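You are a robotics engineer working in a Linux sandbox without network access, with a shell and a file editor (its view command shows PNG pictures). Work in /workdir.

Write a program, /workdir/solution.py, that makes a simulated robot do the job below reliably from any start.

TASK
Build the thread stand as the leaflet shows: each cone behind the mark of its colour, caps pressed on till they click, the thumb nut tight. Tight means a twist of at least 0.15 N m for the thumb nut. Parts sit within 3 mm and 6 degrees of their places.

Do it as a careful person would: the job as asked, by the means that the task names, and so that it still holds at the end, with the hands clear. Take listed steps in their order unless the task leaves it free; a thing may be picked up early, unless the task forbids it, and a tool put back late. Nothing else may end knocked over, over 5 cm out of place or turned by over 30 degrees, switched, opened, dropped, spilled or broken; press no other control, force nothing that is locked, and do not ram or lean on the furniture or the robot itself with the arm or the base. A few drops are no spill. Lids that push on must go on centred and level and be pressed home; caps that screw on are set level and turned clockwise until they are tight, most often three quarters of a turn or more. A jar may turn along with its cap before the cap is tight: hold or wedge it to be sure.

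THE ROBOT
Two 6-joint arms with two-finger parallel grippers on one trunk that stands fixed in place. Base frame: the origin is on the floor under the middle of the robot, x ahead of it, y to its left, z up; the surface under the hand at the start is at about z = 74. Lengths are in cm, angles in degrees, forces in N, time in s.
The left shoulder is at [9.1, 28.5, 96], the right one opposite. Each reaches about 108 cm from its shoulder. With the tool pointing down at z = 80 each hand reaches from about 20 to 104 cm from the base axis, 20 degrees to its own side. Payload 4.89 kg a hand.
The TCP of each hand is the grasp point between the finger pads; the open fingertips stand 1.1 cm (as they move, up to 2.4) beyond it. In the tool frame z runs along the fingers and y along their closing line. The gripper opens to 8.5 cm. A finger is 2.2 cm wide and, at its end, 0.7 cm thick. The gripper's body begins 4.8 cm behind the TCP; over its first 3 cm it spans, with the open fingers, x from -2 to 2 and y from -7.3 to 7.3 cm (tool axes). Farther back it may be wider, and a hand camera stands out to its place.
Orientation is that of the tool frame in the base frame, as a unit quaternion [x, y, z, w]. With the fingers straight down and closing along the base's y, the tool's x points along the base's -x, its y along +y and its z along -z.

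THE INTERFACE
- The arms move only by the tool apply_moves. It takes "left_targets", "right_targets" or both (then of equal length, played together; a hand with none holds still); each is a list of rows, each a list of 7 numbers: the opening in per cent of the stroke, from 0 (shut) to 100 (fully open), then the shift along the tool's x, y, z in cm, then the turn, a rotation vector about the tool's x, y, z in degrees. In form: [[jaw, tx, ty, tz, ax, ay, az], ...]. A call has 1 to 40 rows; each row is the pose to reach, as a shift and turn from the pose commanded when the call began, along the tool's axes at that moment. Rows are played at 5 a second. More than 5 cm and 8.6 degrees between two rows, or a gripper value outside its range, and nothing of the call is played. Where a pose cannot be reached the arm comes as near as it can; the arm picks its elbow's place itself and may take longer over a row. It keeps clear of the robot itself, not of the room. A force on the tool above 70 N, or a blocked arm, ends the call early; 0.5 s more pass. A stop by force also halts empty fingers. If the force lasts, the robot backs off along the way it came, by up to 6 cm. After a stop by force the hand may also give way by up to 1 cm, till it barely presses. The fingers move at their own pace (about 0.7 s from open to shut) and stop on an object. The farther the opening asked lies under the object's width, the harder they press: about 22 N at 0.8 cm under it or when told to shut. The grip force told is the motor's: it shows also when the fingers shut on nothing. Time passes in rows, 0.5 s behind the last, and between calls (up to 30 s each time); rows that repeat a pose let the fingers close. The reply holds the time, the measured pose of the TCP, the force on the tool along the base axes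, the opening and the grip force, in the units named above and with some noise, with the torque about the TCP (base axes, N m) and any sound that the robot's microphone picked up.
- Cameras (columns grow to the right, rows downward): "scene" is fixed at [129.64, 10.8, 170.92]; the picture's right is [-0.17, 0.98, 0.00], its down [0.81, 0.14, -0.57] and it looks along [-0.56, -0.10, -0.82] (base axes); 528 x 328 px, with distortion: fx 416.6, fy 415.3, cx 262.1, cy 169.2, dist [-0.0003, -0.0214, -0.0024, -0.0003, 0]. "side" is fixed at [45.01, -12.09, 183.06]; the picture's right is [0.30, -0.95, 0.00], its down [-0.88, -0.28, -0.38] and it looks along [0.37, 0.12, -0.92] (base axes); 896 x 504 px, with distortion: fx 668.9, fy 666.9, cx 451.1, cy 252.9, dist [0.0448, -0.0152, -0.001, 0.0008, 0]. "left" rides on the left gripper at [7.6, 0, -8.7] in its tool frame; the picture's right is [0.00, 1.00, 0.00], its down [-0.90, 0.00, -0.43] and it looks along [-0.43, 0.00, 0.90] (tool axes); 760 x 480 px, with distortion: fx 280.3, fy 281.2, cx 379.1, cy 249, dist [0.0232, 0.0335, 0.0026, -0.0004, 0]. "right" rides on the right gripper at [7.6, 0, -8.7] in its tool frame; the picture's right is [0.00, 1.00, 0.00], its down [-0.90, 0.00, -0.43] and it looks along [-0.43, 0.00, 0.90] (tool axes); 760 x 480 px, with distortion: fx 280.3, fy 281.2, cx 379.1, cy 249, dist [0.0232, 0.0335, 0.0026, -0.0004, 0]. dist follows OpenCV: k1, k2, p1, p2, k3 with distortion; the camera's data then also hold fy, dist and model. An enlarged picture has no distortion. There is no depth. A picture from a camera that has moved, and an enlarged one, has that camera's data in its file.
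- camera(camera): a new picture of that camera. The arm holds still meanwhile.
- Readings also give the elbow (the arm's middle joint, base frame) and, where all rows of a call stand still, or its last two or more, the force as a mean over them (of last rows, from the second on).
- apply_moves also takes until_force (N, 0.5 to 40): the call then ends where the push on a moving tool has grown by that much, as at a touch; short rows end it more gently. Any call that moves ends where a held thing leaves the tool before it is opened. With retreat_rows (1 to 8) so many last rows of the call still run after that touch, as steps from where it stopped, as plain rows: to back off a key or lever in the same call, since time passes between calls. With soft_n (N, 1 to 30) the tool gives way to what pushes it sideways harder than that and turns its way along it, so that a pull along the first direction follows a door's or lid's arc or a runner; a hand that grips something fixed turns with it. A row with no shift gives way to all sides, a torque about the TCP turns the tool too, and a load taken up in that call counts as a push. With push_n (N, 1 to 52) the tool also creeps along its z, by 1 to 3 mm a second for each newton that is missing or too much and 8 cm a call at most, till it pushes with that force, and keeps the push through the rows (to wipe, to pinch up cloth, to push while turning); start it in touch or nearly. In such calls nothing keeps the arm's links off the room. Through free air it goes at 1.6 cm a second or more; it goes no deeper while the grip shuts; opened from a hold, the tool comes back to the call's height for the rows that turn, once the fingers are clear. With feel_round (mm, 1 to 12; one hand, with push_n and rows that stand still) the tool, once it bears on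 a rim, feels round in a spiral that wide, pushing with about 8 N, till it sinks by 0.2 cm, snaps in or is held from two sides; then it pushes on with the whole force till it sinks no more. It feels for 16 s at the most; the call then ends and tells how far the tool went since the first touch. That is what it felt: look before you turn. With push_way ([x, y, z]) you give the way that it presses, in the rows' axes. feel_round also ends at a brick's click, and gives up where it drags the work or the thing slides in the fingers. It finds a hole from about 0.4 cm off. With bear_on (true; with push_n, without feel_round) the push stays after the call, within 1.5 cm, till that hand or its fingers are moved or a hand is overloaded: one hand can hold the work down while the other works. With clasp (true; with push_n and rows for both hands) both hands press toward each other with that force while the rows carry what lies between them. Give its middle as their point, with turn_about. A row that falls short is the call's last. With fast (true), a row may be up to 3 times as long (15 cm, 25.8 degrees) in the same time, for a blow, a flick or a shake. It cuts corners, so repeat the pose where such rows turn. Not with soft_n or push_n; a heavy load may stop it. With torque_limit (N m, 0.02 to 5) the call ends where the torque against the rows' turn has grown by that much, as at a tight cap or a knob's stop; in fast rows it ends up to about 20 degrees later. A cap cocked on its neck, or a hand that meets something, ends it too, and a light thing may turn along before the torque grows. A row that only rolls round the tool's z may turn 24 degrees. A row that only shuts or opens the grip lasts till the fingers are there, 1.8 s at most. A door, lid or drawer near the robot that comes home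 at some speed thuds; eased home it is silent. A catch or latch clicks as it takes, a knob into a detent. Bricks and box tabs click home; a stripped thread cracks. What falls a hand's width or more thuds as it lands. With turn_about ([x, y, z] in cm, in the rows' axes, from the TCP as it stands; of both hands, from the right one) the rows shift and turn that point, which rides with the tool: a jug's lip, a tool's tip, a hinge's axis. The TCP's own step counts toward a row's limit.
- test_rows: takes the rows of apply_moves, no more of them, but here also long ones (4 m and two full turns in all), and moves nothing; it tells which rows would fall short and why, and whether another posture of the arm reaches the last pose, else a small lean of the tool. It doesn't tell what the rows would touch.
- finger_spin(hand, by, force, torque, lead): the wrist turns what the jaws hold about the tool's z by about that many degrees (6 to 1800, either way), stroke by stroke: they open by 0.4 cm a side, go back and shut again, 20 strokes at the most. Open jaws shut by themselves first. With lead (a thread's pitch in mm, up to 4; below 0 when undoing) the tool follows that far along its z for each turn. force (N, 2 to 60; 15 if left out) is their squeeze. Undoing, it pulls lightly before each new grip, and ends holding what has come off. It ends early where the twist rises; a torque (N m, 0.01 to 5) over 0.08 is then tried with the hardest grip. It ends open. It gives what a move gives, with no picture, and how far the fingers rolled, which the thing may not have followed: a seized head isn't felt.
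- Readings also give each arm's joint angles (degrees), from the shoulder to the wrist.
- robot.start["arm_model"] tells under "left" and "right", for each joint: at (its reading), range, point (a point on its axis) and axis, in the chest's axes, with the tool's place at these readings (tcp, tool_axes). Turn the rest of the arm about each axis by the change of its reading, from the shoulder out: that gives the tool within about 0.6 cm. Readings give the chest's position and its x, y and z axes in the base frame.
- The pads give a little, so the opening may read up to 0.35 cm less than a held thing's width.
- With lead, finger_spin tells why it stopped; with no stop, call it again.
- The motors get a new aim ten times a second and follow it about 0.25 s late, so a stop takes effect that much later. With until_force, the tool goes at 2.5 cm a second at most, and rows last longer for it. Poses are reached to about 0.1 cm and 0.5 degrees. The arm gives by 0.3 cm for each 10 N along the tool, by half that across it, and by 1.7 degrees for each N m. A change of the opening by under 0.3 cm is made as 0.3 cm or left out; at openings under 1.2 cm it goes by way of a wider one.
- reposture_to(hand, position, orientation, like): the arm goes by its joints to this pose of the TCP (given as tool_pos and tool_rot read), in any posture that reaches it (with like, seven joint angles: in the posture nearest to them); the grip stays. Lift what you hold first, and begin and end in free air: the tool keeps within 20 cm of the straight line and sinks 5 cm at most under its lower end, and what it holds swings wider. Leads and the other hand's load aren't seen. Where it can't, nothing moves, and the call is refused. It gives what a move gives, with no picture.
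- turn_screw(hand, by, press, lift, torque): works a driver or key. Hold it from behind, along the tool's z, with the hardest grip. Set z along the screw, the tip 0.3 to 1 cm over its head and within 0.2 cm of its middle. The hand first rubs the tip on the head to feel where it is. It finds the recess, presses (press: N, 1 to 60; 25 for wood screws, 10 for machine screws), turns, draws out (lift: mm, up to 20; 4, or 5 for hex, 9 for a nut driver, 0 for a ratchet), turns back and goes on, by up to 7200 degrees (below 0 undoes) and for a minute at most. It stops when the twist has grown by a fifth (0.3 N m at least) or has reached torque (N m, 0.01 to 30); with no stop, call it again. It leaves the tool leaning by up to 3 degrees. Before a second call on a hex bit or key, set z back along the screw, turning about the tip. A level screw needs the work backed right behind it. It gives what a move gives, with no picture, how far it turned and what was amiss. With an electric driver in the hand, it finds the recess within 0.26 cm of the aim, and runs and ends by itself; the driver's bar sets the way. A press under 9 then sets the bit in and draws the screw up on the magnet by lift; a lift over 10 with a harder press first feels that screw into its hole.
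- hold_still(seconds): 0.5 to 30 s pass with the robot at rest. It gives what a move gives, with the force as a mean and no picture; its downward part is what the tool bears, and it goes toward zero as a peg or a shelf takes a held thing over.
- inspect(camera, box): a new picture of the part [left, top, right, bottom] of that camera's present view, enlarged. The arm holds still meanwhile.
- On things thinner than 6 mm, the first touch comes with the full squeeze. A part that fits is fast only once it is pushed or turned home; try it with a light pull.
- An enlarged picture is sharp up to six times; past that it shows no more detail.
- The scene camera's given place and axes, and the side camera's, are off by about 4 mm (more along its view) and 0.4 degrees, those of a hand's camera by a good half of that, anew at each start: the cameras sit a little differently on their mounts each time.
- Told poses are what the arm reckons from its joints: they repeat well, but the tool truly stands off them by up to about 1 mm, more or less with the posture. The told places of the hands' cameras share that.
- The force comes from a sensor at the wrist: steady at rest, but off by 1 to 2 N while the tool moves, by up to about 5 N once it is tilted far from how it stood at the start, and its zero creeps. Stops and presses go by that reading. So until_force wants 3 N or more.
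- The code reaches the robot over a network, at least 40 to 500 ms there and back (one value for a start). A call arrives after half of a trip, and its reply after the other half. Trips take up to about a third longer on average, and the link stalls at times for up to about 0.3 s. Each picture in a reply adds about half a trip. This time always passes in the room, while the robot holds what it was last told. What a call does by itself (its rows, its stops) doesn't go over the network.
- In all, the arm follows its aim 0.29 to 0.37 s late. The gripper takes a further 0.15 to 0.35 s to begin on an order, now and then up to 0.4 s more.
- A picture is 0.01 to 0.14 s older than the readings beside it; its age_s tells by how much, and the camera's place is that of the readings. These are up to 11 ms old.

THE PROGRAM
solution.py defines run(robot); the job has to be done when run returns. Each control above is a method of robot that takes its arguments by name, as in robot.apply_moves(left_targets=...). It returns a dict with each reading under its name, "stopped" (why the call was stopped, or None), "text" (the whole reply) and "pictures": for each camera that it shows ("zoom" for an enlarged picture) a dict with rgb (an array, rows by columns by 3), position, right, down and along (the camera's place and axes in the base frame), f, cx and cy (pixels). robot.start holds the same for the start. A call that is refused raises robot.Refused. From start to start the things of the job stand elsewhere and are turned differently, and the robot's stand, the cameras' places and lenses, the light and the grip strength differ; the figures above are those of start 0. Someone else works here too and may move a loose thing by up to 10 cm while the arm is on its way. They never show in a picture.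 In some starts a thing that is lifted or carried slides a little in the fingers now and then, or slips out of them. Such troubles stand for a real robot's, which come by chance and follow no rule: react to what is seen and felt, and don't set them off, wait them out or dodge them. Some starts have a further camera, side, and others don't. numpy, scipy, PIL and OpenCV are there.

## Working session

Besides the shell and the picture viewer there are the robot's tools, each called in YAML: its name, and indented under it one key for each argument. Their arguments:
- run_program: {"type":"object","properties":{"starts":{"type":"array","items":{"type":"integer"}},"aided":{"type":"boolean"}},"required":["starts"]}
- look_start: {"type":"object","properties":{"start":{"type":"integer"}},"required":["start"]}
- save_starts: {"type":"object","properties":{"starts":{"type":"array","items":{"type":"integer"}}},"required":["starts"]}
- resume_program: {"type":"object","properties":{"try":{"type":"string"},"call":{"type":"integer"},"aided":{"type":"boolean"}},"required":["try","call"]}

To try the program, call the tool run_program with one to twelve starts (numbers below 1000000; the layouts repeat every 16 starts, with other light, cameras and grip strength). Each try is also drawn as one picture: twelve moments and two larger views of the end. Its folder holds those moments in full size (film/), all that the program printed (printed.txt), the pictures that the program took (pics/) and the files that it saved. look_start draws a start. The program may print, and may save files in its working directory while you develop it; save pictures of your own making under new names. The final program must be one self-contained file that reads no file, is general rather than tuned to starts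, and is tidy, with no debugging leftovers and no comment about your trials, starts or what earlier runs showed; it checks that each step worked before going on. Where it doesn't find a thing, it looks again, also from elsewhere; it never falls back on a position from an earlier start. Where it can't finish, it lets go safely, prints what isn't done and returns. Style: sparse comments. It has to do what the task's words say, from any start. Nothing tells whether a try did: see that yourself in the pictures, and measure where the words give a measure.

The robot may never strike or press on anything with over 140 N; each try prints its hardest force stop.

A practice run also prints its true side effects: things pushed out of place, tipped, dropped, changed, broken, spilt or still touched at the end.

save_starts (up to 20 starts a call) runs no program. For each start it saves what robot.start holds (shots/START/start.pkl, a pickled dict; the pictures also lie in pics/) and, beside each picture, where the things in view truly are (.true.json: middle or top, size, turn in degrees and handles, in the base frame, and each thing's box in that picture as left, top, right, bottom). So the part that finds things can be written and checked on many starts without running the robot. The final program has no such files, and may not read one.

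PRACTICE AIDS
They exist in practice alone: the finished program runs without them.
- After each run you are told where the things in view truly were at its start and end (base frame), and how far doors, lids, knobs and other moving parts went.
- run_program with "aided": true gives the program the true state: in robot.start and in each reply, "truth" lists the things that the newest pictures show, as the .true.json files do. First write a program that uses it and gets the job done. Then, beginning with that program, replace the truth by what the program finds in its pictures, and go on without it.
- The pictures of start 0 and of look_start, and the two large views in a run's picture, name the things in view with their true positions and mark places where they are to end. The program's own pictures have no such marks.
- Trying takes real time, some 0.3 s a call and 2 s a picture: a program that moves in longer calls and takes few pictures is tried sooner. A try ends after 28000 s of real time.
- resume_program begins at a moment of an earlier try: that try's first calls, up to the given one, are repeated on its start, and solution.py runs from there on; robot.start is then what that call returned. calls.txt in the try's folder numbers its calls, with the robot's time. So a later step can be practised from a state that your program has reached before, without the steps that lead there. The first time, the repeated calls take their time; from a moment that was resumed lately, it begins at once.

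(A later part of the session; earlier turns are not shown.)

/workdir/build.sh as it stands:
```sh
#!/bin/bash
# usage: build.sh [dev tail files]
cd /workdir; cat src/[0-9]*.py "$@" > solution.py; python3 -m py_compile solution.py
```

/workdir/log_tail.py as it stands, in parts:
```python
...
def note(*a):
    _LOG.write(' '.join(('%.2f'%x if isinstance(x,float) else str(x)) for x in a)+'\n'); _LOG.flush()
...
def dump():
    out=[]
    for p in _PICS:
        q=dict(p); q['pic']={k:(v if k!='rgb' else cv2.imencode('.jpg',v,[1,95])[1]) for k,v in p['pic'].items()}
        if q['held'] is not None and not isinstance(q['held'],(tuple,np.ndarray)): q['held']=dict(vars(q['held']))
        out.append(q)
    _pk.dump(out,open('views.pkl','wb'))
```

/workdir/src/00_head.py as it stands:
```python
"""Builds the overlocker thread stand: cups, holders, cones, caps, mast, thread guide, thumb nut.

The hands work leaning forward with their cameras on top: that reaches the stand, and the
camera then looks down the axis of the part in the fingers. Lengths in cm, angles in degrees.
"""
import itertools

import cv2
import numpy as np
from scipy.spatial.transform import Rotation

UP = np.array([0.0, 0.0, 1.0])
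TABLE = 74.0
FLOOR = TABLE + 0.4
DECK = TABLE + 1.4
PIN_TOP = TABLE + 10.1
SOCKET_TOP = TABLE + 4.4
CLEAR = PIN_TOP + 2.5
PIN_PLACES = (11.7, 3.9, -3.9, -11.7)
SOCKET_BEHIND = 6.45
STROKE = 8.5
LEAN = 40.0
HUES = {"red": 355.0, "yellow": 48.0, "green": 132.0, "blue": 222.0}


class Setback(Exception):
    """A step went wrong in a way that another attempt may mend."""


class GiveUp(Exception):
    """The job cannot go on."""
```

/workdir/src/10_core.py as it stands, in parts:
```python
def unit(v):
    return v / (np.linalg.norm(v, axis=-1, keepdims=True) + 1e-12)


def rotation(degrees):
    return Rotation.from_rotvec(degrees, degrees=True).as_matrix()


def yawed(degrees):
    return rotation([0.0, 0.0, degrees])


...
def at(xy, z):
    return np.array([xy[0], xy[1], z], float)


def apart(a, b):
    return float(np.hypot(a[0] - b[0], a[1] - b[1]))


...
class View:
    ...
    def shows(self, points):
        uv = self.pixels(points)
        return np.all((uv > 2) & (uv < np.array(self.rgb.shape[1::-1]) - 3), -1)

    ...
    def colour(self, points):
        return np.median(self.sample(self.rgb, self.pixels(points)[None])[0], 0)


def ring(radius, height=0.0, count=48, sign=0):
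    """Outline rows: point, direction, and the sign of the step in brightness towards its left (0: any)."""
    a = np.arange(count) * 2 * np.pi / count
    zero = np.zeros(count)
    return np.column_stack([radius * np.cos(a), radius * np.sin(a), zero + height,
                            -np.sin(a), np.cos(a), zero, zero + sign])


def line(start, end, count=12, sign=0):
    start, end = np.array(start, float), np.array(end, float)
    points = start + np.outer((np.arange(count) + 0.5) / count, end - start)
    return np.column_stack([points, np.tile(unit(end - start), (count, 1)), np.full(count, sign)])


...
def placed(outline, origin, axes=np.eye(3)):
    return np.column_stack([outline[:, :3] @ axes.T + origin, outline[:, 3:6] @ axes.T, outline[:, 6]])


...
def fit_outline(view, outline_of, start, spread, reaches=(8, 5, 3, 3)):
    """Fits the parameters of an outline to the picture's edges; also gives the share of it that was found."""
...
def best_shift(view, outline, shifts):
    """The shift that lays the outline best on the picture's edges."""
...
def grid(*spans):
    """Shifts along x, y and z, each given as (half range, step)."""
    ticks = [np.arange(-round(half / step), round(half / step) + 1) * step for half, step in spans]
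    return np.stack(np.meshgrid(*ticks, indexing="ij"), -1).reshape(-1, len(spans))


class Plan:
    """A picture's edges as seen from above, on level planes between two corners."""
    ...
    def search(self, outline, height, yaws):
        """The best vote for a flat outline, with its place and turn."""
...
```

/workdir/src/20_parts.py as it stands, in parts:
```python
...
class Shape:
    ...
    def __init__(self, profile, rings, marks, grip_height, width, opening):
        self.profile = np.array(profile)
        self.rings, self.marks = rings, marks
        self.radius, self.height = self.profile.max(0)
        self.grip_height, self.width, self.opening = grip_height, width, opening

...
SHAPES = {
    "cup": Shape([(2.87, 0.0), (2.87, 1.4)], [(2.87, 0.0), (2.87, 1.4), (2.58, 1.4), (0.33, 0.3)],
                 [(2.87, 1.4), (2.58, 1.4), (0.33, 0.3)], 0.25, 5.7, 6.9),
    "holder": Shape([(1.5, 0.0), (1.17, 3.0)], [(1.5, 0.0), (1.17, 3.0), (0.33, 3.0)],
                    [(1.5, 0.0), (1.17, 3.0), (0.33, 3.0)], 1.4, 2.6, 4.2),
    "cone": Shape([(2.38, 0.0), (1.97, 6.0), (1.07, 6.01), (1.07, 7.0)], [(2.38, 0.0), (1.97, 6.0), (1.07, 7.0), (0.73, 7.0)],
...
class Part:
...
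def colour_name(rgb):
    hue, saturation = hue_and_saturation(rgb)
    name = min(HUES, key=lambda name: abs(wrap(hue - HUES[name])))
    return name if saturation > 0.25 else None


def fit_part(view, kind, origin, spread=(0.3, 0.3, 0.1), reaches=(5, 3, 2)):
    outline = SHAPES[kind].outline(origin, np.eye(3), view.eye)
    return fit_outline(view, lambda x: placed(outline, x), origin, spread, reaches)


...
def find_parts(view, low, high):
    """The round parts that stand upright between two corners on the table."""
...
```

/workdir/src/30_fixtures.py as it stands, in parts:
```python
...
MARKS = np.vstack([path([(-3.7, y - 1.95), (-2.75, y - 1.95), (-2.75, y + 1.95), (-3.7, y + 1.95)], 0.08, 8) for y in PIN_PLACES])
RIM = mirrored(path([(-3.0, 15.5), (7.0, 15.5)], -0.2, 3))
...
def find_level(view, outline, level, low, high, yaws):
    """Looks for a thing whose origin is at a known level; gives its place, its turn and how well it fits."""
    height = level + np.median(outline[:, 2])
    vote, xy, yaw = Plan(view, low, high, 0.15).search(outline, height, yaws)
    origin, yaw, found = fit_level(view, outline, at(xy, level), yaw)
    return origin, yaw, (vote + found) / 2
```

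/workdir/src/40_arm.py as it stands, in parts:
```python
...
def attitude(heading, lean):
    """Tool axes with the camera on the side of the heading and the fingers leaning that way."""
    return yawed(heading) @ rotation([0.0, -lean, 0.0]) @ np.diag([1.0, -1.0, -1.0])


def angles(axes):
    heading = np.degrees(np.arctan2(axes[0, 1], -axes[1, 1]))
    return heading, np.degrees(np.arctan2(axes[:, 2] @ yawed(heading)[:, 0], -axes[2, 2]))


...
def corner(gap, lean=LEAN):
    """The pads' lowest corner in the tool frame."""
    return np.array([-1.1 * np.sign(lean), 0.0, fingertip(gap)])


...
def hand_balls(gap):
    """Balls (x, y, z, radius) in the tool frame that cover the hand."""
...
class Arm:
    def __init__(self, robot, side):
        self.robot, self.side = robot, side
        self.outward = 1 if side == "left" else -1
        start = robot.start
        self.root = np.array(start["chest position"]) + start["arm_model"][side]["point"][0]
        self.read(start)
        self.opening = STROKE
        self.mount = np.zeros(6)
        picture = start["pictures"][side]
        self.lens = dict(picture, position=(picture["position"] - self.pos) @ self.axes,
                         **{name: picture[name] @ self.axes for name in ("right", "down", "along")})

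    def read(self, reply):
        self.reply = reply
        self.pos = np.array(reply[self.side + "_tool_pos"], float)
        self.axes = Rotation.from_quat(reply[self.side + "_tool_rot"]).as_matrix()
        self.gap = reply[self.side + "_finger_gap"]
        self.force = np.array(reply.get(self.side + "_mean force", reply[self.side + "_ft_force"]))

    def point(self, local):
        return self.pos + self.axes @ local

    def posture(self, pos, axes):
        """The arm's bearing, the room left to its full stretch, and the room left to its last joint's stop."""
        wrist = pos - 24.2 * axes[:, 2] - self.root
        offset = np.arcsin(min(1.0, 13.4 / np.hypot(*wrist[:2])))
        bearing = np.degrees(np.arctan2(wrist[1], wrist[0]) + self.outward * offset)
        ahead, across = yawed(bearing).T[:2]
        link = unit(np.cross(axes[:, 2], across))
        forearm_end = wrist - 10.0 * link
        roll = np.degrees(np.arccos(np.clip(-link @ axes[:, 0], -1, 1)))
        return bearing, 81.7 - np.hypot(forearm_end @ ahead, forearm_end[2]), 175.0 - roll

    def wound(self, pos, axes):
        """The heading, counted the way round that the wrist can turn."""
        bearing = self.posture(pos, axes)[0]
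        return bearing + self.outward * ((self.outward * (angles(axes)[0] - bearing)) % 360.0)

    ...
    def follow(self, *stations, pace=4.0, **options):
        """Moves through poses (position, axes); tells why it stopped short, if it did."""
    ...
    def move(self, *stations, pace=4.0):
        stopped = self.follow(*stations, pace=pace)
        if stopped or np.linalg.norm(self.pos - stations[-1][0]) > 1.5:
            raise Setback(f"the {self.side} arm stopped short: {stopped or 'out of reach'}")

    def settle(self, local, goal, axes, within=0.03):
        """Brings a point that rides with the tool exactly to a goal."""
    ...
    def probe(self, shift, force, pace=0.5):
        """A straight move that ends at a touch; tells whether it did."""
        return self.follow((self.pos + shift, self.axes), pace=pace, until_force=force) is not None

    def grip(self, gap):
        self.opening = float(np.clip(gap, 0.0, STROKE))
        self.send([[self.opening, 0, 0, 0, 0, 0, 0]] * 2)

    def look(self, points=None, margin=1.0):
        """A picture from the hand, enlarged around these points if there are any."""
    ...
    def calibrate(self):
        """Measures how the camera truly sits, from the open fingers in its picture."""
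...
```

View /workdir/v/a.png

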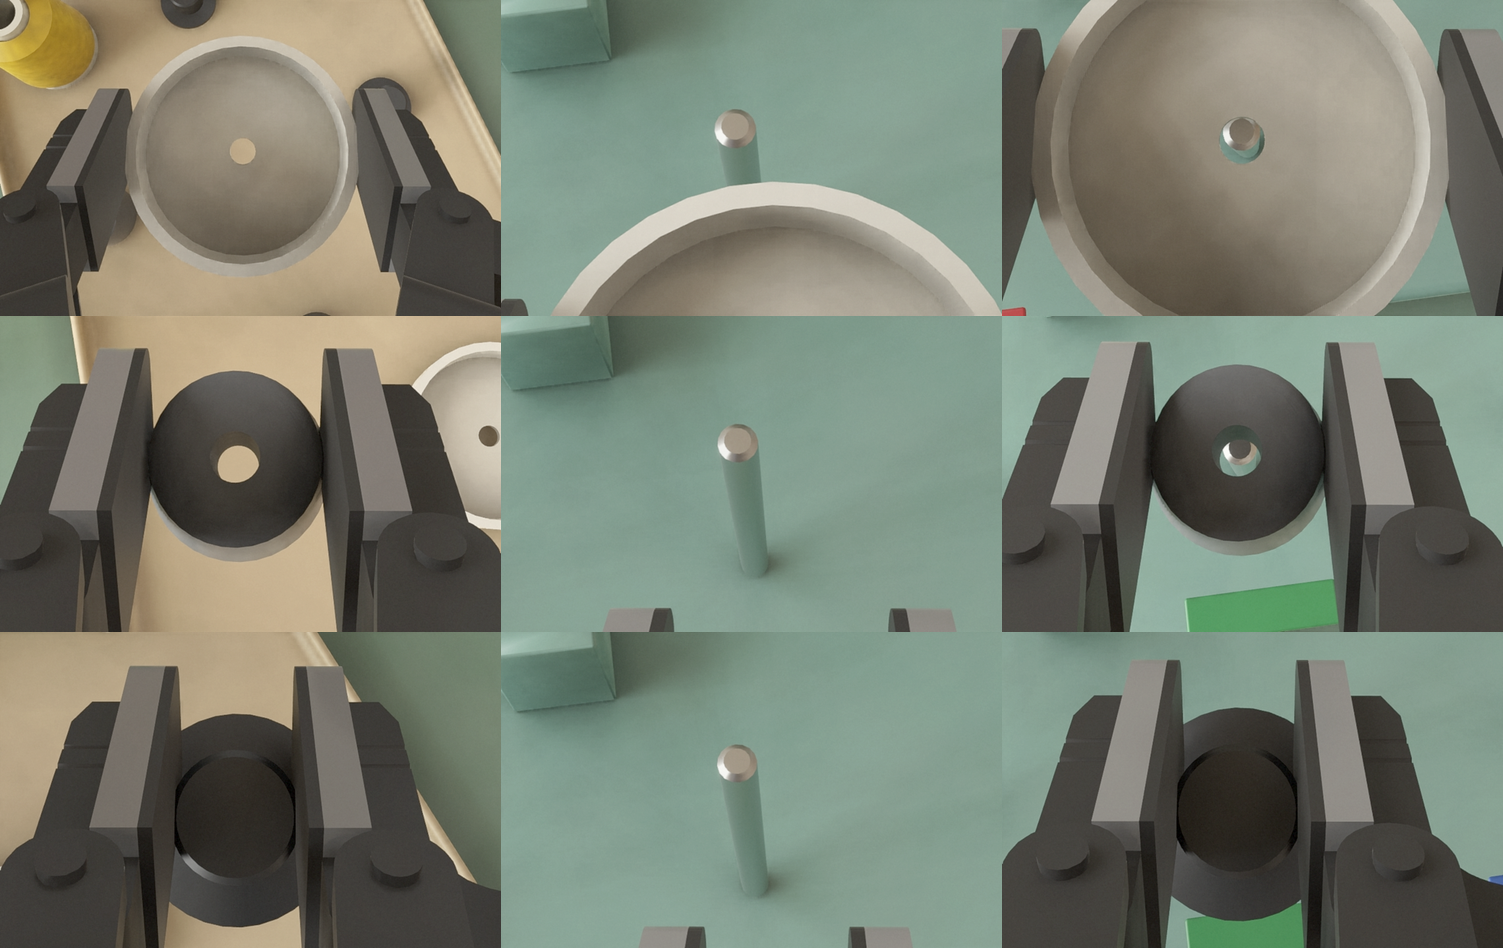

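```bash
cd /workdir && cat >> src/30_fixtures.py <<'E'


def find_pin(view, guess, radius=0.3):
    """The top of a chamfered pin near a guess."""
    outline = np.vstack([ring(radius, -0.1, 24), ring(radius - 0.1, 0.0, 16)])
    _, xy, _ = Plan(view, guess - 1.6, guess + 1.6, 0.025).search(np.vstack([ring(radius), ring(radius - 0.1)]),
                                                                  guess[2] - 0.05, [0.0])
    return fit_outline(view, lambda x: placed(outline, x), at(xy, guess[2]), [0.05, 0.05, 0.01], (3, 2, 2))


E
cat >> src/20_parts.py <<'E'


def fit_held(view, arm):
    """Fits how a round part sits between the pads: it can slide along them and swivel about the closing line."""
    held, shape = arm.held, SHAPES[arm.held.kind]
    pivot = UP * min(shape.grip_height + 0.7, shape.height)

    def pose(x):
        axes = rotation(x[3:]) @ held.axes
        return arm.point(held.origin + held.axes @ pivot + x[:3] - axes @ pivot), arm.axes @ axes

    outline = shape.outline(*pose(np.zeros(6)), view.eye)
    sideways = grid((0.6, 0.05), (0.1, 0.05), (0.6, 0.2)) @ held.axes.T
    start = best_shift(view, placed(outline, *pose(np.zeros(6))), sideways @ arm.axes.T) @ arm.axes
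    x, found = fit_outline(view, lambda x: placed(outline, *pose(x)), np.r_[start, 0, 0, 0],
                           [0.2, 0.05, 0.2, 0.3, 3.0, 0.3], (10, 6, 4, 3, 2))
    return arm.local(Part(held.kind, *pose(x), held.colour)), found


E
python3 - <<'E'
s=open('/workdir/src/40_arm.py').read()
s=s.replace('''        self.mount = np.zeros(6)
''','''        self.mount = np.zeros(6)
        self.held = None
''',1)
s=s.replace('''    def posture(self''','''    def local(self, part):
        return Part(part.kind, (part.origin - self.pos) @ self.axes, self.axes.T @ part.axes, part.colour)

    def reaches(self, pos, axes):
        """Whether the pose is in reach, with the wrist wound the way that it always is in this job."""
        bearing, stretch, roll = self.posture(pos, axes)
        return stretch > 1.2 and roll > 3.0 and 3.0 < self.outward * (self.wound(pos, axes) - bearing) < 300.0

    def posture(self''',1)
open('/workdir/src/40_arm.py','w').write(s)
E
cat > src/50_job.py <<'E'
# ---------------------------------------------------------------- the job

def room(points, columns):
    """How far each point is from the nearest of some upright columns (x, y, radius, top)."""
    x, y, radius, top = np.array(columns, float).T
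    points = points[..., None, :]
    beside = np.hypot(points[..., 0] - x, points[..., 1] - y) - radius
    return np.hypot(np.maximum(beside, 0), np.maximum(points[..., 2] - top, 0)).min(-1)


def gripping(spot, heading, width, lean=LEAN):
    """The pose that has the pads' lowest corner at a spot."""
    axes = attitude(heading, lean)
    return spot - axes @ corner(width, lean), axes


def raised(pose, rise):
    return pose[0] + rise * UP, pose[1]


class Bench:
    """What is known of the table, and the ways of looking at it."""

    def __init__(self, robot):
        self.robot = robot
        self.arms = self.left, self.right = Arm(robot, "left"), Arm(robot, "right")
        self.origin = self.yaw = self.colours = None
        self.loose, self.vacated = [], []
        self.stacks = [[] for _ in PIN_PLACES]
        self.mast_top = SOCKET_TOP

    def on_stand(self, x, y, z):
        return at(self.origin + yawed(self.yaw) @ [x, y, 0.0], z)

    def fixed_columns(self):
        columns = [(*self.on_stand(SOCKET_BEHIND, 0, 0)[:2], 1.7, SOCKET_TOP),
                   (*self.on_stand(SOCKET_BEHIND, 0, 0)[:2], 0.9, self.mast_top)]
        for y, stack in zip(PIN_PLACES, self.stacks):
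            xy = self.on_stand(0, y, 0)[:2]
            columns += [(*xy, 0.3, PIN_TOP)] + [(*xy, radius, SEATS[kind] + height) for kind in stack
                                                for radius, height in SHAPES[kind].columns]
        return columns

    def columns(self):
        return self.fixed_columns() + [(*part.origin[:2], radius, part.origin[2] + height) for part in self.loose
                                       for radius, height in SHAPES[part.kind].columns]

    def clearance(self, pose, gap, spot):
        """The room around the hand, leaving out what stands at the spot where it works."""
        balls = hand_balls(gap)
        others = [column for column in self.columns() if apart(column, spot) > 1.0]
        return np.min(room(pose[0] + balls[:, :3] @ pose[1].T, others) - balls[:, 3])

    def approach(self, arm, kind, origin):
        """The best heading to hold a round part at this place, with a mark for it; None if there is none."""
        shape, options = SHAPES[kind], []
        for heading in np.arange(-80.0, 81.0, 4.0):
            pose = gripping(origin + shape.grip_height * UP, heading, shape.width)
            if arm.reaches(*pose) and arm.reaches(*raised(pose, CLEAR - origin[2])):
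                bearing, stretch, _ = arm.posture(*raised(pose, CLEAR - origin[2]))
                clearance = self.clearance(pose, shape.opening, origin)
                if clearance > 0.1:
                    options.append((min(clearance, 1.2) + 0.1 * min(stretch, 5.0)
                                    - 0.01 * abs(heading - bearing - 18 * arm.outward), heading))
        return max(options, default=None)

    def rise(self, arm, height=CLEAR):
        """Lifts the hand straight up till the fingers and what they hold are above a height."""
        lowest = arm.point(corner(arm.gap, angles(arm.axes)[1]))[2]
        if arm.held:
            lowest = min(lowest, arm.point(arm.held.origin)[2])
        if lowest < height - 0.3:
            arm.move((arm.pos + (height - lowest) * UP, arm.axes), pace=2.0)

    def park(self, arm):
        home = np.array([54.0, 48.0 * arm.outward, 104.0])
        if np.linalg.norm(arm.pos - home) > 2.0:
            self.rise(arm)
            arm.move((home, attitude(35.0 * arm.outward, 15.0)))

    def call(self, arm):
        self.park(self.right if arm is self.left else self.left)
        self.rise(arm)

    def overlook(self, arm, middle, half, turn=15.0):
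        """An enlarged picture of a part of the table, from well above it."""
        self.call(arm)
        arm.opening = STROKE
        eye = at(middle, TABLE + 20.0 + 1.1 * half[0])
        for back in np.arange(0.0, 40.0, 2.0):
            axes = attitude(arm.posture(eye, attitude(0, 0))[0] + turn * arm.outward, 15.0 + back)
            pos = eye - back * at(unit((eye - arm.root)[:2]), 0) - axes @ arm.lens["position"]
            if arm.reaches(pos, axes):
                break
        arm.move((pos, axes))
        return arm.look([at(middle, FLOOR) + [x * half[0], y * half[1], 0] for x in (-1, 1) for y in (-1, 1)], 2.0)

    def in_sight(self, arm, view, part):
        """Whether the picture shows a part whole, not hidden by the fingers or the stand."""
        shape = SHAPES[part.kind]
        points = part.origin + np.vstack([ring(*row, 6)[:, :3] for row in shape.profile])
        rays = unit(points - view.eye)
        balls = hand_balls(arm.gap)[:-7]
        centres = arm.pos + balls[:, :3] @ arm.axes.T - view.eye
        misses = np.linalg.norm(np.cross(centres[:, None], rays), axis=2) - 0.6 * balls[:, 3:]
        return view.shows(points).all() and misses.min() > 0 and not self.behind_stand(view, part)

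    def behind_stand(self, view, part):
        top = part.origin + SHAPES[part.kind].height * UP
        x, y, _ = (part.origin - self.origin) @ yawed(self.yaw)
        return (room(np.linspace(top, view.eye, 60), self.fixed_columns()).min() == 0
                or (x > -4.0 and abs(y) < 15.5) or (x > 9.0 and abs(y) < 25.0))

    def notice(self, arm, view, middle, half):
        """Brings the list of loose parts up to date from a picture."""
        seen = [part for part in find_parts(view, middle[:2] - half, middle[:2] + half)
                if not self.behind_stand(view, part)]
        self.loose = seen + [part for part in self.loose
                             if not any(apart(part.origin, new.origin) < 2.0 for new in seen)
                             and not (np.all(np.abs(part.origin - middle)[:2] < np.array(half) - 0.5)
                                      and self.in_sight(arm, view, part))]

    def scan(self, arm, middle, half=(11.5, 11.5), turn=15.0):
        self.notice(arm, self.overlook(arm, middle, half, turn), middle, half)

    def locate_stand(self):
        for arm, y in ((self.right, -6.0), (self.left, 8.0), (self.right, -20.0)):
            middle = np.array([84.0, y, DECK])
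            view = self.overlook(arm, middle, (14.0, 26.0))
            origin, yaw, quality = find_level(view, np.vstack([MARKS, RIM]), DECK, middle - [16, 34, 0],
                                              middle + [24, 34, 0], np.arange(-20.0, 20.5))
            self.origin, self.yaw = origin, yaw
            self.colours = [colour_name(view.colour(self.on_stand(-3.3, y, DECK) + ring(0.3)[:, :3])) for y in PIN_PLACES]
            if quality > 0.45 and set(self.colours) == set(HUES):
                return
        raise GiveUp("the stand with its four marks was not found")

    def survey(self, turn=15.0):
        for arm in (self.right, self.left):
            self.scan(arm, self.on_stand(-9.0, 33.0 * arm.outward, FLOOR), (17.0, 19.0), turn)


class Builder(Bench):
    def choose(self, kind, colour, seat):
        """The part to fetch, the arm for it and its heading, and the arm that can set the part in its seat."""
        placers = {arm: self.approach(arm, kind, seat) for arm in self.arms}
        options = []
        for part, picker, placer in itertools.product(self.loose, self.arms, self.arms):
            if part.kind == kind and part.colour == colour and placers[placer]:
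                pick = self.approach(picker, kind, part.origin)
                if pick:
                    side = picker.outward * (part.origin[1] + seat[1] - 2 * self.origin[1])
                    options.append((pick[0] + placers[placer][0] + 0.05 * side + 10.0 * (picker is placer),
                                    part, picker, pick[1], placer))
        return max(options, key=lambda option: option[0])[1:] if options else None

    def fetch(self, kind, colour, seat):
        """Gets a part into a hand that can set it in its seat, and gives that arm."""
        looked, surveys = None, 0
        for _ in range(12):
            choice = self.choose(kind, colour, seat)
            if not choice:
                if surveys == 2:
                    break
                surveys += 1
                self.survey(15.0 + 20.0 * surveys)
                continue
            part, picker, heading, placer = choice
            if looked is None or looked[0] is not picker or apart(looked[1], part.origin) > 3.0:
                self.scan(picker, part.origin)
                looked = picker, part.origin
            elif not self.pick(picker, part, heading):
                looked = None
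            elif picker is placer:
                return picker
            else:
                self.hand_over(picker, placer)
        raise Setback(f"no {kind} could be picked up")

    def pick(self, arm, part, heading):
        shape = SHAPES[part.kind]
        pose = gripping(part.origin + shape.grip_height * UP, heading, shape.width)
        arm.opening = shape.opening
        arm.move(raised(pose, CLEAR - part.origin[2]))
        if arm.probe(raised(pose, shape.height + 1.5 - shape.grip_height)[0] - arm.pos, 4.0):
            return False
        view = arm.look(part.origin + UP * [[0.0], [shape.height]], shape.radius + 1.5)
        seen = [new for new in find_parts(view, part.origin - 4.5, part.origin + 4.5)
                if (new.kind, new.colour) == (part.kind, part.colour) and apart(new.origin, part.origin) < 1.5]
        if not seen:
            self.loose.remove(part)
            self.scan(arm, part.origin)
            return False
        part.origin, _ = fit_part(view, part.kind, seen[0].origin, (0.2, 0.2, 0.3), (8, 5, 3, 2))
        part.origin[2] = np.clip(part.origin[2], TABLE, FLOOR)
        spot = part.origin + shape.grip_height * UP
        arm.settle(corner(shape.width), at(spot, part.origin[2] + shape.height + 1.0), pose[1], 0.08)
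        if arm.probe(spot - arm.point(corner(shape.width)), 4.0):
            return False
        arm.grip(shape.width - 1.0)
        if abs(arm.gap - shape.width) > 0.35:
            arm.grip(shape.opening)
            return False
        arm.held = arm.local(part)
        arm.held.origin[1] = 0.0
        self.loose.remove(part)
        self.vacated.append(part.origin)
        self.rise(arm)
        return True

    def release(self, arm):
        opening = SHAPES[arm.held.kind].opening
        arm.held = None
        arm.grip(opening)
        self.rise(arm)

    def upright(self, arm, heading):
        """Tool axes with this heading that make the held part stand upright."""
        axis = arm.held.axes[:, 2]
        return attitude(heading, np.degrees(np.arctan2(axis[0], -axis[2])))

    def carry(self, arm, goal, axes):
        """Takes the held part, at a safe height, till its origin is over a goal."""
        self.rise(arm)
        arm.move((at(goal, max(goal[2], CLEAR)) - axes @ arm.held.origin, axes), pace=3.0)
        if arm.gap < SHAPES[arm.held.kind].width - 0.6:
            arm.held = None
            raise Setback("a part slipped out of the fingers")

    def set_down(self, arm, spot):
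        held = arm.held
        self.carry(arm, spot, self.upright(arm, self.approach(arm, held.kind, spot)[1]))
        arm.probe(spot - 0.6 * UP - arm.point(held.origin), 3.0)
        self.loose.append(Part(held.kind, spot, colour=held.colour))
        self.release(arm)

    def hand_over(self, arm, other):
        """Sets the held part down at a free place that the other arm reaches."""
        kind, options = arm.held.kind, []
        for spot in self.vacated:
            ways = [self.approach(a, kind, spot) for a in (arm, other)]
            if all(ways) and room(spot, self.columns()) > 4.5:
                options.append((ways[0][0] + ways[1][0], spot))
        if not options:
            raise Setback(f"there is no free place to hand over a {kind}")
        self.set_down(arm, max(options, key=lambda option: option[0])[1])

    def sight_pin(self, arm, top, heading):
        """Looks past the held part at a pin; gives the pin's top and notes how the part now sits in the hand."""
        shape = SHAPES[arm.held.kind]
        back = (shape.radius + 1.0 + 0.25 * shape.height) * yawed(heading)[:, 0]
        self.carry(arm, top - back, self.upright(arm, heading))
        middle = arm.point(arm.held.origin)
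        view = arm.look(np.vstack([top + ring(1.0)[:, :3], middle + ring(shape.radius, shape.height / 2)[:, :3]]), 0.6)
        held, found = fit_held(view, arm)
        top, pin_found = find_pin(view, top)
        note("sight", held.origin - arm.held.origin, np.degrees(np.arctan2(held.axes[0, 2], -held.axes[2, 2])), found, top, pin_found)
        arm.held = held
        return top

    def thread_on(self, kind, index):
        seat = self.on_stand(0, PIN_PLACES[index], SEATS[kind])
        arm = self.fetch(kind, self.colours[index] if kind == "cone" else None, seat)
        heading = self.approach(arm, kind, seat)[1]
        top = self.sight_pin(arm, at(seat, PIN_TOP), heading)
        arm.settle(arm.held.origin, top + 0.6 * UP, self.upright(arm, heading))
        touched = arm.probe(-1.5 * UP, 4.0, 0.25)
        note("entered", touched, arm.point(arm.held.origin))
        touched = arm.probe(at(top, seat[2] - 0.4) - arm.point(arm.held.origin), 5.0)
        note("seated", kind, touched, arm.point(arm.held.origin) - seat)
        if kind == "cap":
            for _ in range(10):
                arm.follow((arm.pos - 0.3 * UP, arm.axes))
                note("push", arm.point(arm.held.origin) - seat, arm.force)
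                if arm.force[2] > 30:
                    break
        self.release(arm)
        self.stacks[index].append(kind)


E
python3 - <<'E'
s=open('/workdir/src/00_head.py').read()
s=s.replace('STROKE = 8.5','SEATS = {"cup": DECK, "holder": DECK + 0.3, "cone": DECK + 0.3, "cap": DECK + 7.3}\nSTROKE = 8.5')
open('/workdir/src/00_head.py','w').write(s)
s=open('/workdir/src/20_parts.py').read()
s=s.replace('''        self.grip_height, self.width''','''        self.columns = [((r0 + r1) / 2 + 0.1, h1) for (r0, _), (r1, h1) in zip(profile, profile[1:])]
        self.grip_height, self.width''',1)
open('/workdir/src/20_parts.py','w').write(s)
E
cat > x2.py <<'E'
def run(robot):
    import traceback
    try:
        job=Builder(robot)
        for a in job.arms: note('cal',a.calibrate(),a.mount*10)
        for a in job.arms: job.park(a)
        job.locate_stand(); note('stand',job.origin,job.yaw,job.colours)
        job.survey(); note([(p.kind,p.colour,p.origin) for p in job.loose])
        for kind in SEATS:
            for i in (0,3,1,2):
                note('=====',kind,i); job.thread_on(kind,i)
        for a in job.arms: job.park(a)
    except Exception:
        traceback.print_exc(); note(traceback.format_exc())
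    dump()
E
./build.sh log_tail.py x2.py
```

```text
(no output)
```

run_program:
  starts: [0]

```text
start 0: the program ran to its end; ended at 588 s after 298 calls; force stops 0; side effects: none; picture: runs/005_start0/film.png
truly, at the start (base frame, cm): thread stand base middle [90.4, -6.1, 79.1], turned -91.0 degrees; cone cup middle [71.2, 19.0, 75.1], turned -82.0 degrees; cone holder middle [70.2, 26.8, 75.9], turned -82.0 degrees; yellow overlocker cone middle [89.3, -32.5, 77.9], turned -93.0 degrees; cone cup middle [79.7, 28.0, 75.1], turned -82.0 degrees; cone holder middle [80.7, 20.2, 75.9], turned -82.0 degrees; red overlocker cone middle [90.2, 21.5, 77.9], turned -82.0 degrees; cone cup middle [70.1, -31.4, 75.1], turned -93.0 degrees; cone holder middle [79.7, -32.0, 75.9], turned -93.0 degrees; green overlocker cone middle [88.3, -48.3, 77.9], turned -93.0 degrees; cone cup middle [79.2, -39.8, 75.1], turned -93.0 degrees; cone holder middle [69.6, -39.3, 75.9], turned -93.0 degrees; blue overlocker cone middle [88.2, 37.1, 77.9], turned -82.0 degrees; square mast middle [66.0, -7.1, 75.0], turned 44.0 degrees; thread guide middle [71.7, -6.8, 75.1], turned 95.0 degrees; cone cap middle [78.6, 35.9, 75.4], turned -82.0 degrees
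truly, at the end (base frame, cm): thread stand base middle [90.4, -6.1, 79.1], turned -91.0 degrees; cone cup middle [88.8, -2.2, 76.2], turned -79.0 degrees; cone holder middle [88.9, 5.6, 77.4], turned -95.0 degrees; yellow overlocker cone middle [88.8, 5.6, 79.4], turned -69.0 degrees; cone cup middle [88.8, 5.6, 76.2], turned -99.0 degrees; cone holder middle [88.8, -2.2, 77.4], turned -95.0 degrees; red overlocker cone middle [88.8, -2.3, 79.4], turned -94.0 degrees; cone cup middle [88.7, -10.0, 76.2], turned -77.0 degrees; cone holder middle [88.7, -10.0, 77.4], turned -80.0 degrees; green overlocker cone middle [88.7, -10.1, 79.4], turned -66.0 degrees; cone cup middle [88.6, -17.8, 76.2], turned -78.0 degrees; cone holder middle [88.6, -17.8, 77.4], turned -77.0 degrees; blue overlocker cone middle [88.6, -17.9, 79.4], turned -118.0 degrees; square mast middle [66.0, -7.1, 75.0], turned 44.0 degrees; thread guide middle [71.7, -6.8, 75.1], turned 95.0 degrees; cone cap middle [88.8, 5.6, 83.9], turned -104.0 degrees
Traceback (most recent call last):
  File "solution.py", line 907, in run
    note('=====',kind,i); job.thread_on(kind,i)
                          ~~~~~~~~~~~~~^^^^^^^^
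  File "solution.py", line 854, in thread_on
    self.release(arm)
    ~~~~~~~~~~~~^^^^^
  File "solution.py", line 792, in release
    self.rise(arm)
    ~~~~~~~~~^^^^^
  File "solution.py", line 650, in rise
    arm.move((arm.pos + (height - lowest) * UP, arm.axes), pace=2.0)
    ~~~~~~~~^^^^^^^^^^^^^^^^^^^^^^^^^^^^^^^^^^^^^^^^^^^^^^^^^^^^^^^^
  File "solution.py", line 532, in move
    raise Setback(f"the {self.side} arm stopped short: {stopped or 'out of reach'}")
<run_path>.Setback: the left arm stopped short: out of reach
```

```bash
cd /workdir && grep -v "^  [.P]" runs/005_start0/log.txt | cut -c1-200 | head -90; tail -32 runs/005_start0/log.txt | head -20 | cut -c1-220
```

```text
cal True [ 0.16  2.3  -3.35 -0.13  0.23  0.3 ]
cal True [ 2.64  2.12  0.6  -0.08 -0.25 -0.85]
stand [88.28 -6.23 75.44] -0.67 ['yellow', 'red', 'green', 'blue']
[('cone', 'blue', array([88.29, 37.04, 74.3 ])), ('cone', 'red', array([90.37, 21.32, 74.3 ])), ('holder', None, array([80.82, 20.06, 74.3 ])), ('cap', None, array([89.3 , 29.16, 74.29])), ('cup', Non
===== cup 0
sight [0.04 0.01 0.  ] 40.03 0.79 [88.86  5.42 84.1 ] 0.82
entered True [88.89  5.47 83.83]
seated cup True [ 0.49 -0.01  8.45]
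===== cup 3
sight [0.02 0.07 0.  ] 40.07 0.81 [ 88.6 -17.9  84.1] 0.93
entered False [ 88.6  -17.9   83.13]
seated cup True [0.45 0.02 0.08]
===== cup 1
sight [0.03 0.04 0.09] 40.07 0.84 [88.76 -2.35 84.1 ] 0.90
entered True [88.85 -2.38 83.74]
seated cup True [ 0.53 -0.05 -0.03]
===== cup 2
sight [0.04 0.06 0.  ] 40.06 0.81 [ 88.68 -10.1   84.1 ] 0.93
entered False [ 88.69 -10.12  83.19]
seated cup True [0.45 0.07 0.13]
===== holder 0
sight [-0.06  0.03  0.03] 40.52 0.76 [88.83  5.44 84.1 ] 0.85
entered False [88.81  5.46 83.19]
seated holder True [ 0.42 -0.03  0.05]
===== holder 3
sight [-0.02  0.04 -0.  ] 40.20 0.78 [ 88.57 -17.89  84.1 ] 0.88
entered False [ 88.51 -17.91  83.2 ]
seated holder True [0.4  0.11 0.2 ]
===== holder 1
sight [-0.05  0.01  0.05] 40.29 0.76 [88.77 -2.37 84.1 ] 0.82
entered False [88.78 -2.34 83.2 ]
seated holder True [ 0.42 -0.03  0.05]
===== holder 2
sight [0.01 0.06 0.01] 40.38 0.81 [ 88.68 -10.09  84.1 ] 0.90
entered False [ 88.63 -10.13  83.2 ]
seated holder True [0.48 0.04 0.18]
===== cone 0
sight [ 0.07  0.06 -0.02] 39.76 0.75 [88.82  5.49 84.1 ] 0.65
entered False [88.78  5.51 83.2 ]
seated cone True [0.46 0.03 0.18]
===== cone 3
sight [0.1  0.05 0.04] 39.44 0.58 [ 88.6 -18.   84.1] 0.70
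entered False [ 88.67 -17.99  83.24]
seated cone True [ 0.46 -0.12  0.1 ]
===== cone 1
sight [ 0.09  0.02 -0.04] 39.43 0.75 [88.78 -2.38 84.1 ] 0.55
entered False [88.82 -2.41 83.23]
seated cone True [ 0.5  -0.09  0.1 ]
===== cone 2
sight [0.06 0.06 0.01] 39.97 0.66 [ 88.68 -10.12  84.1 ] 0.80
entered False [ 88.7  -10.09  83.27]
seated cone True [ 0.55 -0.04  0.17]
===== cap 0
sight [-0.05  0.04  0.01] 39.77 0.49 [88.83  5.41 84.1 ] 0.80
entered True [88.83  5.41 83.82]
seated cap True [ 0.41 -0.06  1.14]
push [ 0.42 -0.05  1.15] [-1.8  1.6  4.6]
push [ 0.44 -0.05  0.52] [-3.3  1.8  1.4]
push [ 0.44 -0.03  0.31] [-1.2  0.3  0.7]
push [ 0.43 -0.04  0.29] [-1.6  1.1  4.7]
push [ 0.44 -0.04  0.29] [-5.3  1.7  9.6]
push [ 0.45 -0.04  0.28] [-5.9  2.2 14.1]
push [ 0.43 -0.03  0.25] [-6.2  2.7 18.4]
push [ 0.39 -0.01  0.18] [-6.5  2.4 21.2]
push [ 0.46 -0.03 -0.08] [-5.9  2.4 21.6]
push [ 0.46 -0.04 -0.08] [-5.2  3.  26.9]
Traceback (most recent call last):
  File "solution.py", line 907, in run
    note('=====',kind,i); job.thread_on(kind,i)
                          ~~~~~~~~~~~~~^^^^^^^^
  File "solution.py", line 854, in thread_on
    self.release(arm)
    ~~~~~~~~~~~~^^^^^
  File "solution.py", line 792, in release
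    self.rise(arm)
    ~~~~~~~~~^^^^^
  File "solution.py", line 650, in rise
    arm.move((arm.pos + (height - lowest) * UP, arm.axes), pace=2.0)
    ~~~~~~~~^^^^^^^^^^^^^^^^^^^^^^^^^^^^^^^^^^^^^^^^^^^^^^^^^^^^^^^^
  File "solution.py", line 532, in move
    raise Setback(f"the {self.side} arm stopped short: {stopped or 'out of reach'}")
<run_path>.Setback: the left arm stopped short: out of reach

push [ 0.43 -0.04  0.29] [-1.6  1.1  4.7]
  . 577.90 l thread_on<run<<module> [88.15  5.48 86.21] [-0.1 40. ] g 1.77 F [-5.3  1.7  9.6] T -0.12 q7 -165.70
push [ 0.44 -0.04  0.29] [-5.3  1.7  9.6]
  . 579.10 l thread_on<run<<module> [88.15  5.48 86.2 ] [-0.  40.2] g 1.77 F [-5.9  2.2 14.1] T -0.12 q7 -165.70
push [ 0.45 -0.04  0.28] [-5.9  2.2 14.1]
  . 580.40 l thread_on<run<<module> [88.12  5.49 86.17] [-0.  40.4] g 1.77 F [-6.2  2.7 18.4] T -0.12 q7 -165.70
push [ 0.43 -0.03  0.25] [-6.2  2.7 18.4]
  . 581.60 l thread_on<run<<module> [88.07  5.51 86.1 ] [-0.  40.6] g 1.77 F [-6.5  2.4 21.2] T -0.03 q7 -165.60 heard: snap
push [ 0.39 -0.01  0.18] [-6.5  2.4 21.2]
  . 582.90 l thread_on<run<<module> [88.13  5.49 85.84] [-0.  40.7] g 1.73 F [-5.9  2.4 21.6] T -0.04 q7 -165.60
push [ 0.46 -0.03 -0.08] [-5.9  2.4 21.6]
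  . 584.20 l thread_on<run<<module> [88.12  5.49 85.83] [ 0.  40.9] g 1.73 F [-5.2  3.  26.9] T -0.04 q7 -165.60
push [ 0.46 -0.04 -0.08] [-5.2  3.  26.9]
  . 586.70 l grip<release<thread_on [88.12  5.49 85.83] [ 0.  40.9] g 3.36 F [-1.5  0.7 -0.1] T -0.14 q7 -165.60
  . 588.10 l move<rise<release [88.26  5.48 87.35] [ 0.  39.8] g 3.36 F [-1.3 -0.1  0.1] T -0.05 q7 -165.60
Traceback (most recent call last):
  File "solution.py", line 907, in run
    note('=====',kind,i); job.thread_on(kind,i)
                          ~~~~~~~~~~~~~^^^^^^^^
  File "solution.py", line 854, in thread_on
```

View /workdir/runs/005_start0/film.png

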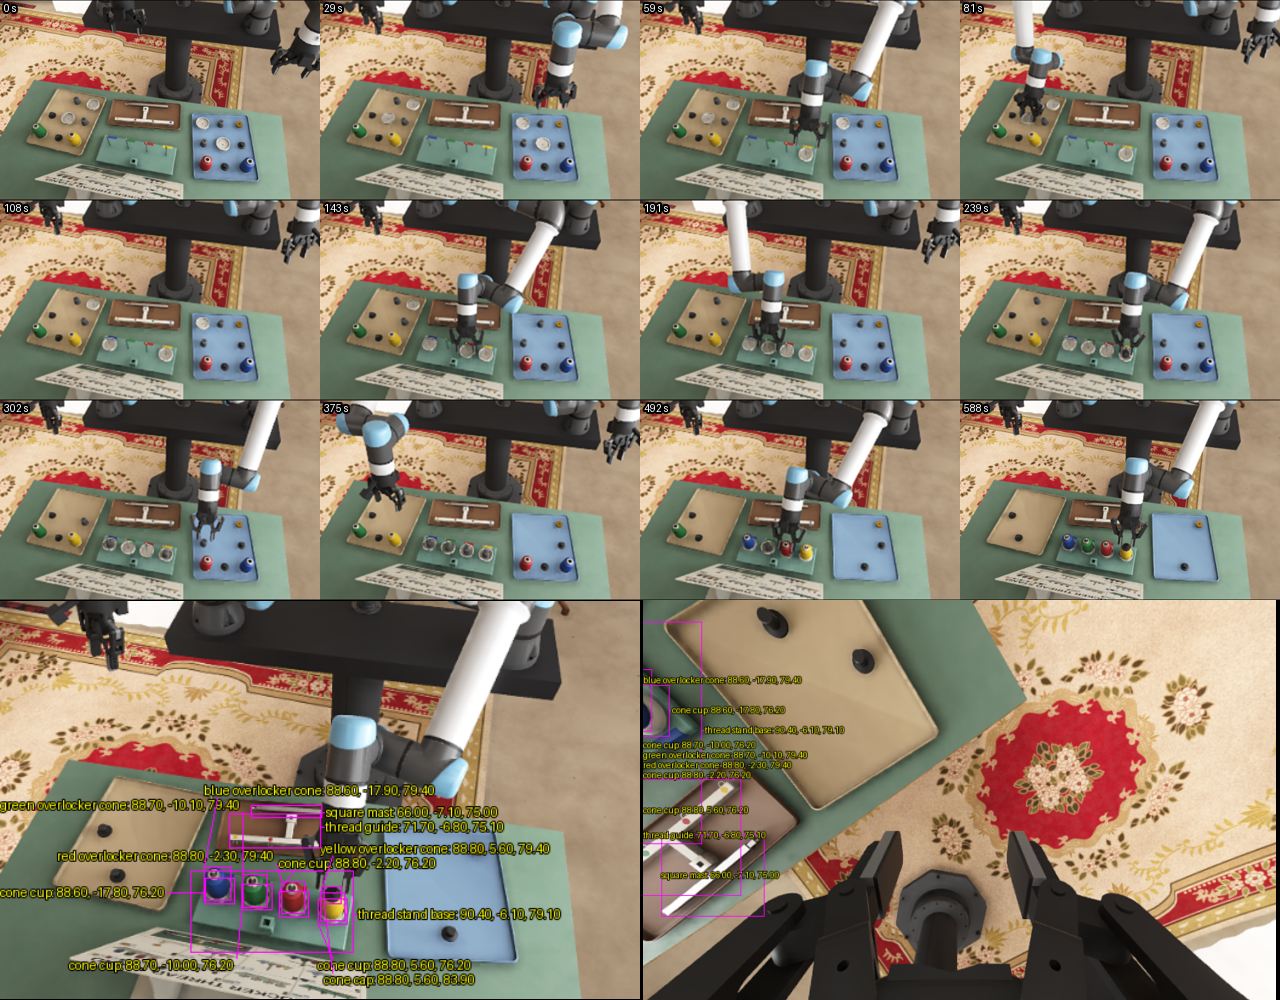

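```bash
cd /workdir && awk '/^sight/{p=1} /^=====/{p=0;print} p' runs/005_start0/log.txt | grep -v "grip<\|rise<" | sed 's/<thread_on<run//; s/q7.*[0-9]\.[0-9]0//' | cut -c1-150 | head -78
```

```text
===== cup 0
sight [0.04 0.01 0.  ] 40.03 0.79 [88.86  5.42 84.1 ] 0.82
  . 48.90 l move<settle<thread_on [88.37  5.46 87.11] [-0.3 40.2] g 5.72 F [-1.3  0.5 -0.6] T -0.12 
  . 50.10 l move<settle<thread_on [88.39  5.44 87.07] [ 0.1 39.8] g 5.72 F [-1.   0.1 -0.4] T -0.07 
  . 51.40 l move<settle<thread_on [88.4   5.44 87.19] [ 0.1 39.8] g 5.72 F [-1.2  0.4  0.2] T -0.11 
  . 52.60 l move<settle<thread_on [88.38  5.46 87.08] [-0.4 40.4] g 5.72 F [-1.   0.2  0.2] T -0.08 
  . 53.90 l move<settle<thread_on [88.38  5.44 87.08] [ 0.2 40.3] g 5.72 F [-0.9  0.8  0. ] T -0.14 
  . 56.10 l probe [88.39  5.47 86.24] [ 0.2 40.3] g 5.72 F [-1.4  1.2 -0.6] T -0.13  TOUCH
entered True [88.89  5.47 83.83]
  . 57.40 l probe [88.41  5.46 86.26] [ 0.2 40.3] g 5.72 F [-0.5  0.9  0.3] T -0.14  TOUCH
seated cup True [ 0.49 -0.01  8.45]
===== cup 3
sight [0.02 0.07 0.  ] 40.07 0.81 [ 88.6 -17.9  84.1] 0.93
  . 88.30 r move<settle<thread_on [ 88.18 -17.77  87.12] [-4.1 40.3] g 5.57 F [ 0.5 -0.6  0.7] T 0.06 
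  . 89.60 r move<settle<thread_on [ 88.17 -17.77  87.13] [-3.6 40.3] g 5.57 F [-0.8 -0.5  1.1] T 0.06 
  . 90.80 r move<settle<thread_on [ 88.09 -17.9   87.14] [-4.1 39.8] g 5.57 F [-0.3 -0.2  1. ] T 0.04 
  . 92.10 r move<settle<thread_on [ 88.17 -17.79  87.23] [-4.1 40.2] g 5.57 F [-0.3 -0.7  0.8] T 0.09 
  . 93.40 r move<settle<thread_on [ 88.16 -17.76  87.12] [-4.1 40.3] g 5.57 F [-0.4  0.   1. ] T 0.03 
  . 95.80 r probe [ 88.13 -17.79  85.57] [-4.1 40.3] g 5.57 F [-0.2 -0.1  0.8] T 0.02 
entered False [ 88.6  -17.9   83.13]
  . 100.20 r probe [ 88.12 -17.8   77.92] [-4.1 40.4] g 5.57 F [-0.2 -0.7  2.1] T 0.12  TOUCH
seated cup True [0.45 0.02 0.08]
===== cup 1
sight [0.03 0.04 0.09] 40.07 0.84 [88.76 -2.35 84.1 ] 0.90
  . 131.30 l move<settle<thread_on [88.36 -2.31 87.15] [ 7.9 40.4] g 5.76 F [-1.1  0.7  0.5] T -0.12 
  . 132.50 l move<settle<thread_on [88.25 -2.43 87.15] [ 7.9 40.4] g 5.76 F [-0.6  0.5  0.4] T -0.11 
  . 133.80 l move<settle<thread_on [88.26 -2.35 87.04] [ 7.9 40.4] g 5.76 F [-0.8  0.4  0.2] T -0.10 
  . 135.10 l move<settle<thread_on [88.25 -2.35 87.14] [ 7.9 40.4] g 5.76 F [-1.1  0.6  0.3] T -0.11 
  . 136.30 l move<settle<thread_on [88.37 -2.41 87.13] [ 7.9 40.4] g 5.76 F [-1.2  0.6  0.6] T -0.12 
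  . 138.60 l probe [88.36 -2.41 86.17] [ 7.9 40.4] g 5.76 F [-0.7  0.5 -0.3] T -0.11  TOUCH
entered True [88.85 -2.38 83.74]
  . 143.30 l probe [88.37 -2.41 77.8 ] [ 7.9 40.4] g 5.76 F [-0.8  0.2  1.7] T -0.08  TOUCH
seated cup True [ 0.53 -0.05 -0.03]
===== cup 2
sight [0.04 0.06 0.  ] 40.06 0.81 [ 88.68 -10.1   84.1 ] 0.93
  . 179.40 r move<settle<thread_on [ 88.28 -10.05  87.11] [ 0.1 40.1] g 5.60 F [-1.3 -0.6  0.7] T 0.08 
  . 180.70 r move<settle<thread_on [ 88.26 -10.03  87.23] [ 0.1 40.1] g 5.60 F [-0.5 -0.2  1.7] T 0.03 
  . 182.00 r move<settle<thread_on [ 88.17 -10.07  87.1 ] [ 0.1 40.1] g 5.60 F [-1.  -1.1  0.9] T 0.10 
  . 183.20 r move<settle<thread_on [ 88.28 -10.03  87.22] [ 0.1 40.1] g 5.60 F [-0.7 -0.4  0.8] T 0.03 
  . 184.50 r move<settle<thread_on [ 88.28 -10.03  87.22] [ 0.1 40.1] g 5.60 F [-0.6 -0.3  0.8] T 0.02 
  . 186.90 r probe [ 88.25 -10.06  85.66] [ 0.1 40.2] g 5.60 F [-0.1 -0.2  0.3] T 0.03 
entered False [ 88.69 -10.12  83.19]
  . 191.40 r probe [ 88.24 -10.    78.  ] [ 0.1 40.2] g 5.60 F [ 0.1 -1.2  1.7] T 0.13  TOUCH
seated cup True [0.45 0.07 0.13]
===== holder 0
sight [-0.06  0.03  0.03] 40.52 0.76 [88.83  5.44 84.1 ] 0.85
  . 227.60 l move<settle<thread_on [88.18  5.42 88.67] [-0.5 40.6] g 2.60 F [-1.   0.3  0.5] T -0.09 
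  . 228.90 l move<settle<thread_on [88.16  5.49 88.8 ] [ 0.  40.5] g 2.60 F [-1.3  0.8  0.6] T -0.14 
  . 230.20 l move<settle<thread_on [88.27  5.55 88.68] [ 0.1 40.6] g 2.60 F [-1.3  0.5  0.1] T -0.11 
  . 231.40 l move<settle<thread_on [88.19  5.41 88.79] [ 0.1 40.6] g 2.60 F [-0.6  0.6  0. ] T -0.12 
  . 232.70 l move<settle<thread_on [88.18  5.52 88.68] [ 0.1 40.6] g 2.60 F [-0.2  0.7  0.4] T -0.13 
  . 235.10 l probe [88.16  5.49 87.21] [ 0.1 40.6] g 2.60 F [-0.7  0.9  0. ] T -0.14 
entered False [88.81  5.46 83.19]
  . 239.30 l probe [88.19  5.47 79.77] [ 0.1 40.6] g 2.60 F [-0.4  1.3  0.9] T -0.15  TOUCH
seated holder True [ 0.42 -0.03  0.05]
===== holder 3
sight [-0.02  0.04 -0.  ] 40.20 0.78 [ 88.57 -17.89  84.1 ] 0.88
  . 270.40 r move<settle<thread_on [ 87.87 -17.76  88.62] [-8.2 40.5] g 2.53 F [-1.2 -0.3  0.1] T 0.06 
  . 271.70 r move<settle<thread_on [ 87.89 -17.76  88.55] [-7.7 40.5] g 2.53 F [-1.1  0.1  0.2] T 0.01 
  . 272.90 r move<settle<thread_on [ 87.82 -17.77  88.65] [-8.2 40. ] g 2.53 F [ 0.1 -0.3  0.6] T 0.05 
  . 274.20 r move<settle<thread_on [ 87.94 -17.75  88.67] [-8.2 40. ] g 2.53 F [ 0.  -0.2  0.3] T 0.03 
  . 275.50 r move<settle<thread_on [ 87.79 -17.79  88.56] [-7.7 40.5] g 2.53 F [-0.1 -0.1  0.8] T 0.03 
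  . 277.90 r probe [ 87.79 -17.78  87.11] [-7.7 40.5] g 2.53 F [ 0.1 -0.6  0.9] T 0.08 
entered False [ 88.51 -17.91  83.2 ]
  . 282.10 r probe [ 87.82 -17.69  79.81] [-7.7 40.5] g 2.53 F [0.3 0.  1.7] T 0.01  TOUCH
seated holder True [0.4  0.11 0.2 ]
===== holder 1
sight [-0.05  0.01  0.05] 40.29 0.76 [88.77 -2.37 84.1 ] 0.82
  . 314.10 l move<settle<thread_on [87.98 -2.25 88.71] [-4.  40.6] g 2.64 F [-1.3  0.8 -0.2] T -0.12 
  . 315.40 l move<settle<thread_on [88.1  -2.34 88.64] [-4.  40.1] g 2.64 F [-1.5  0.8 -0.1] T -0.14 
  . 316.60 l move<settle<thread_on [88.1  -2.35 88.64] [-4.  40.1] g 2.64 F [-1.2  1.   0.1] T -0.15 
  . 317.90 l move<settle<thread_on [88.   -2.26 88.75] [-4.  40.1] g 2.64 F [-1.   0.1 -0.6] T -0.06 
  . 319.20 l move<settle<thread_on [87.99 -2.27 88.62] [-4.  40.1] g 2.64 F [-1.4  0.2 -0.1] T -0.08 
  . 321.60 l probe [88.06 -2.27 87.17] [-4.  40.1] g 2.64 F [-1.2  1.4 -0.3] T -0.16 
entered False [88.78 -2.34 83.2 ]
  . 325.80 l probe [88.02 -2.29 79.72] [-4.  40.1] g 2.64 F [-0.5  0.3  0.8] T -0.10  TOUCH
seated holder True [ 0.42 -0.03  0.05]
===== holder 2
```

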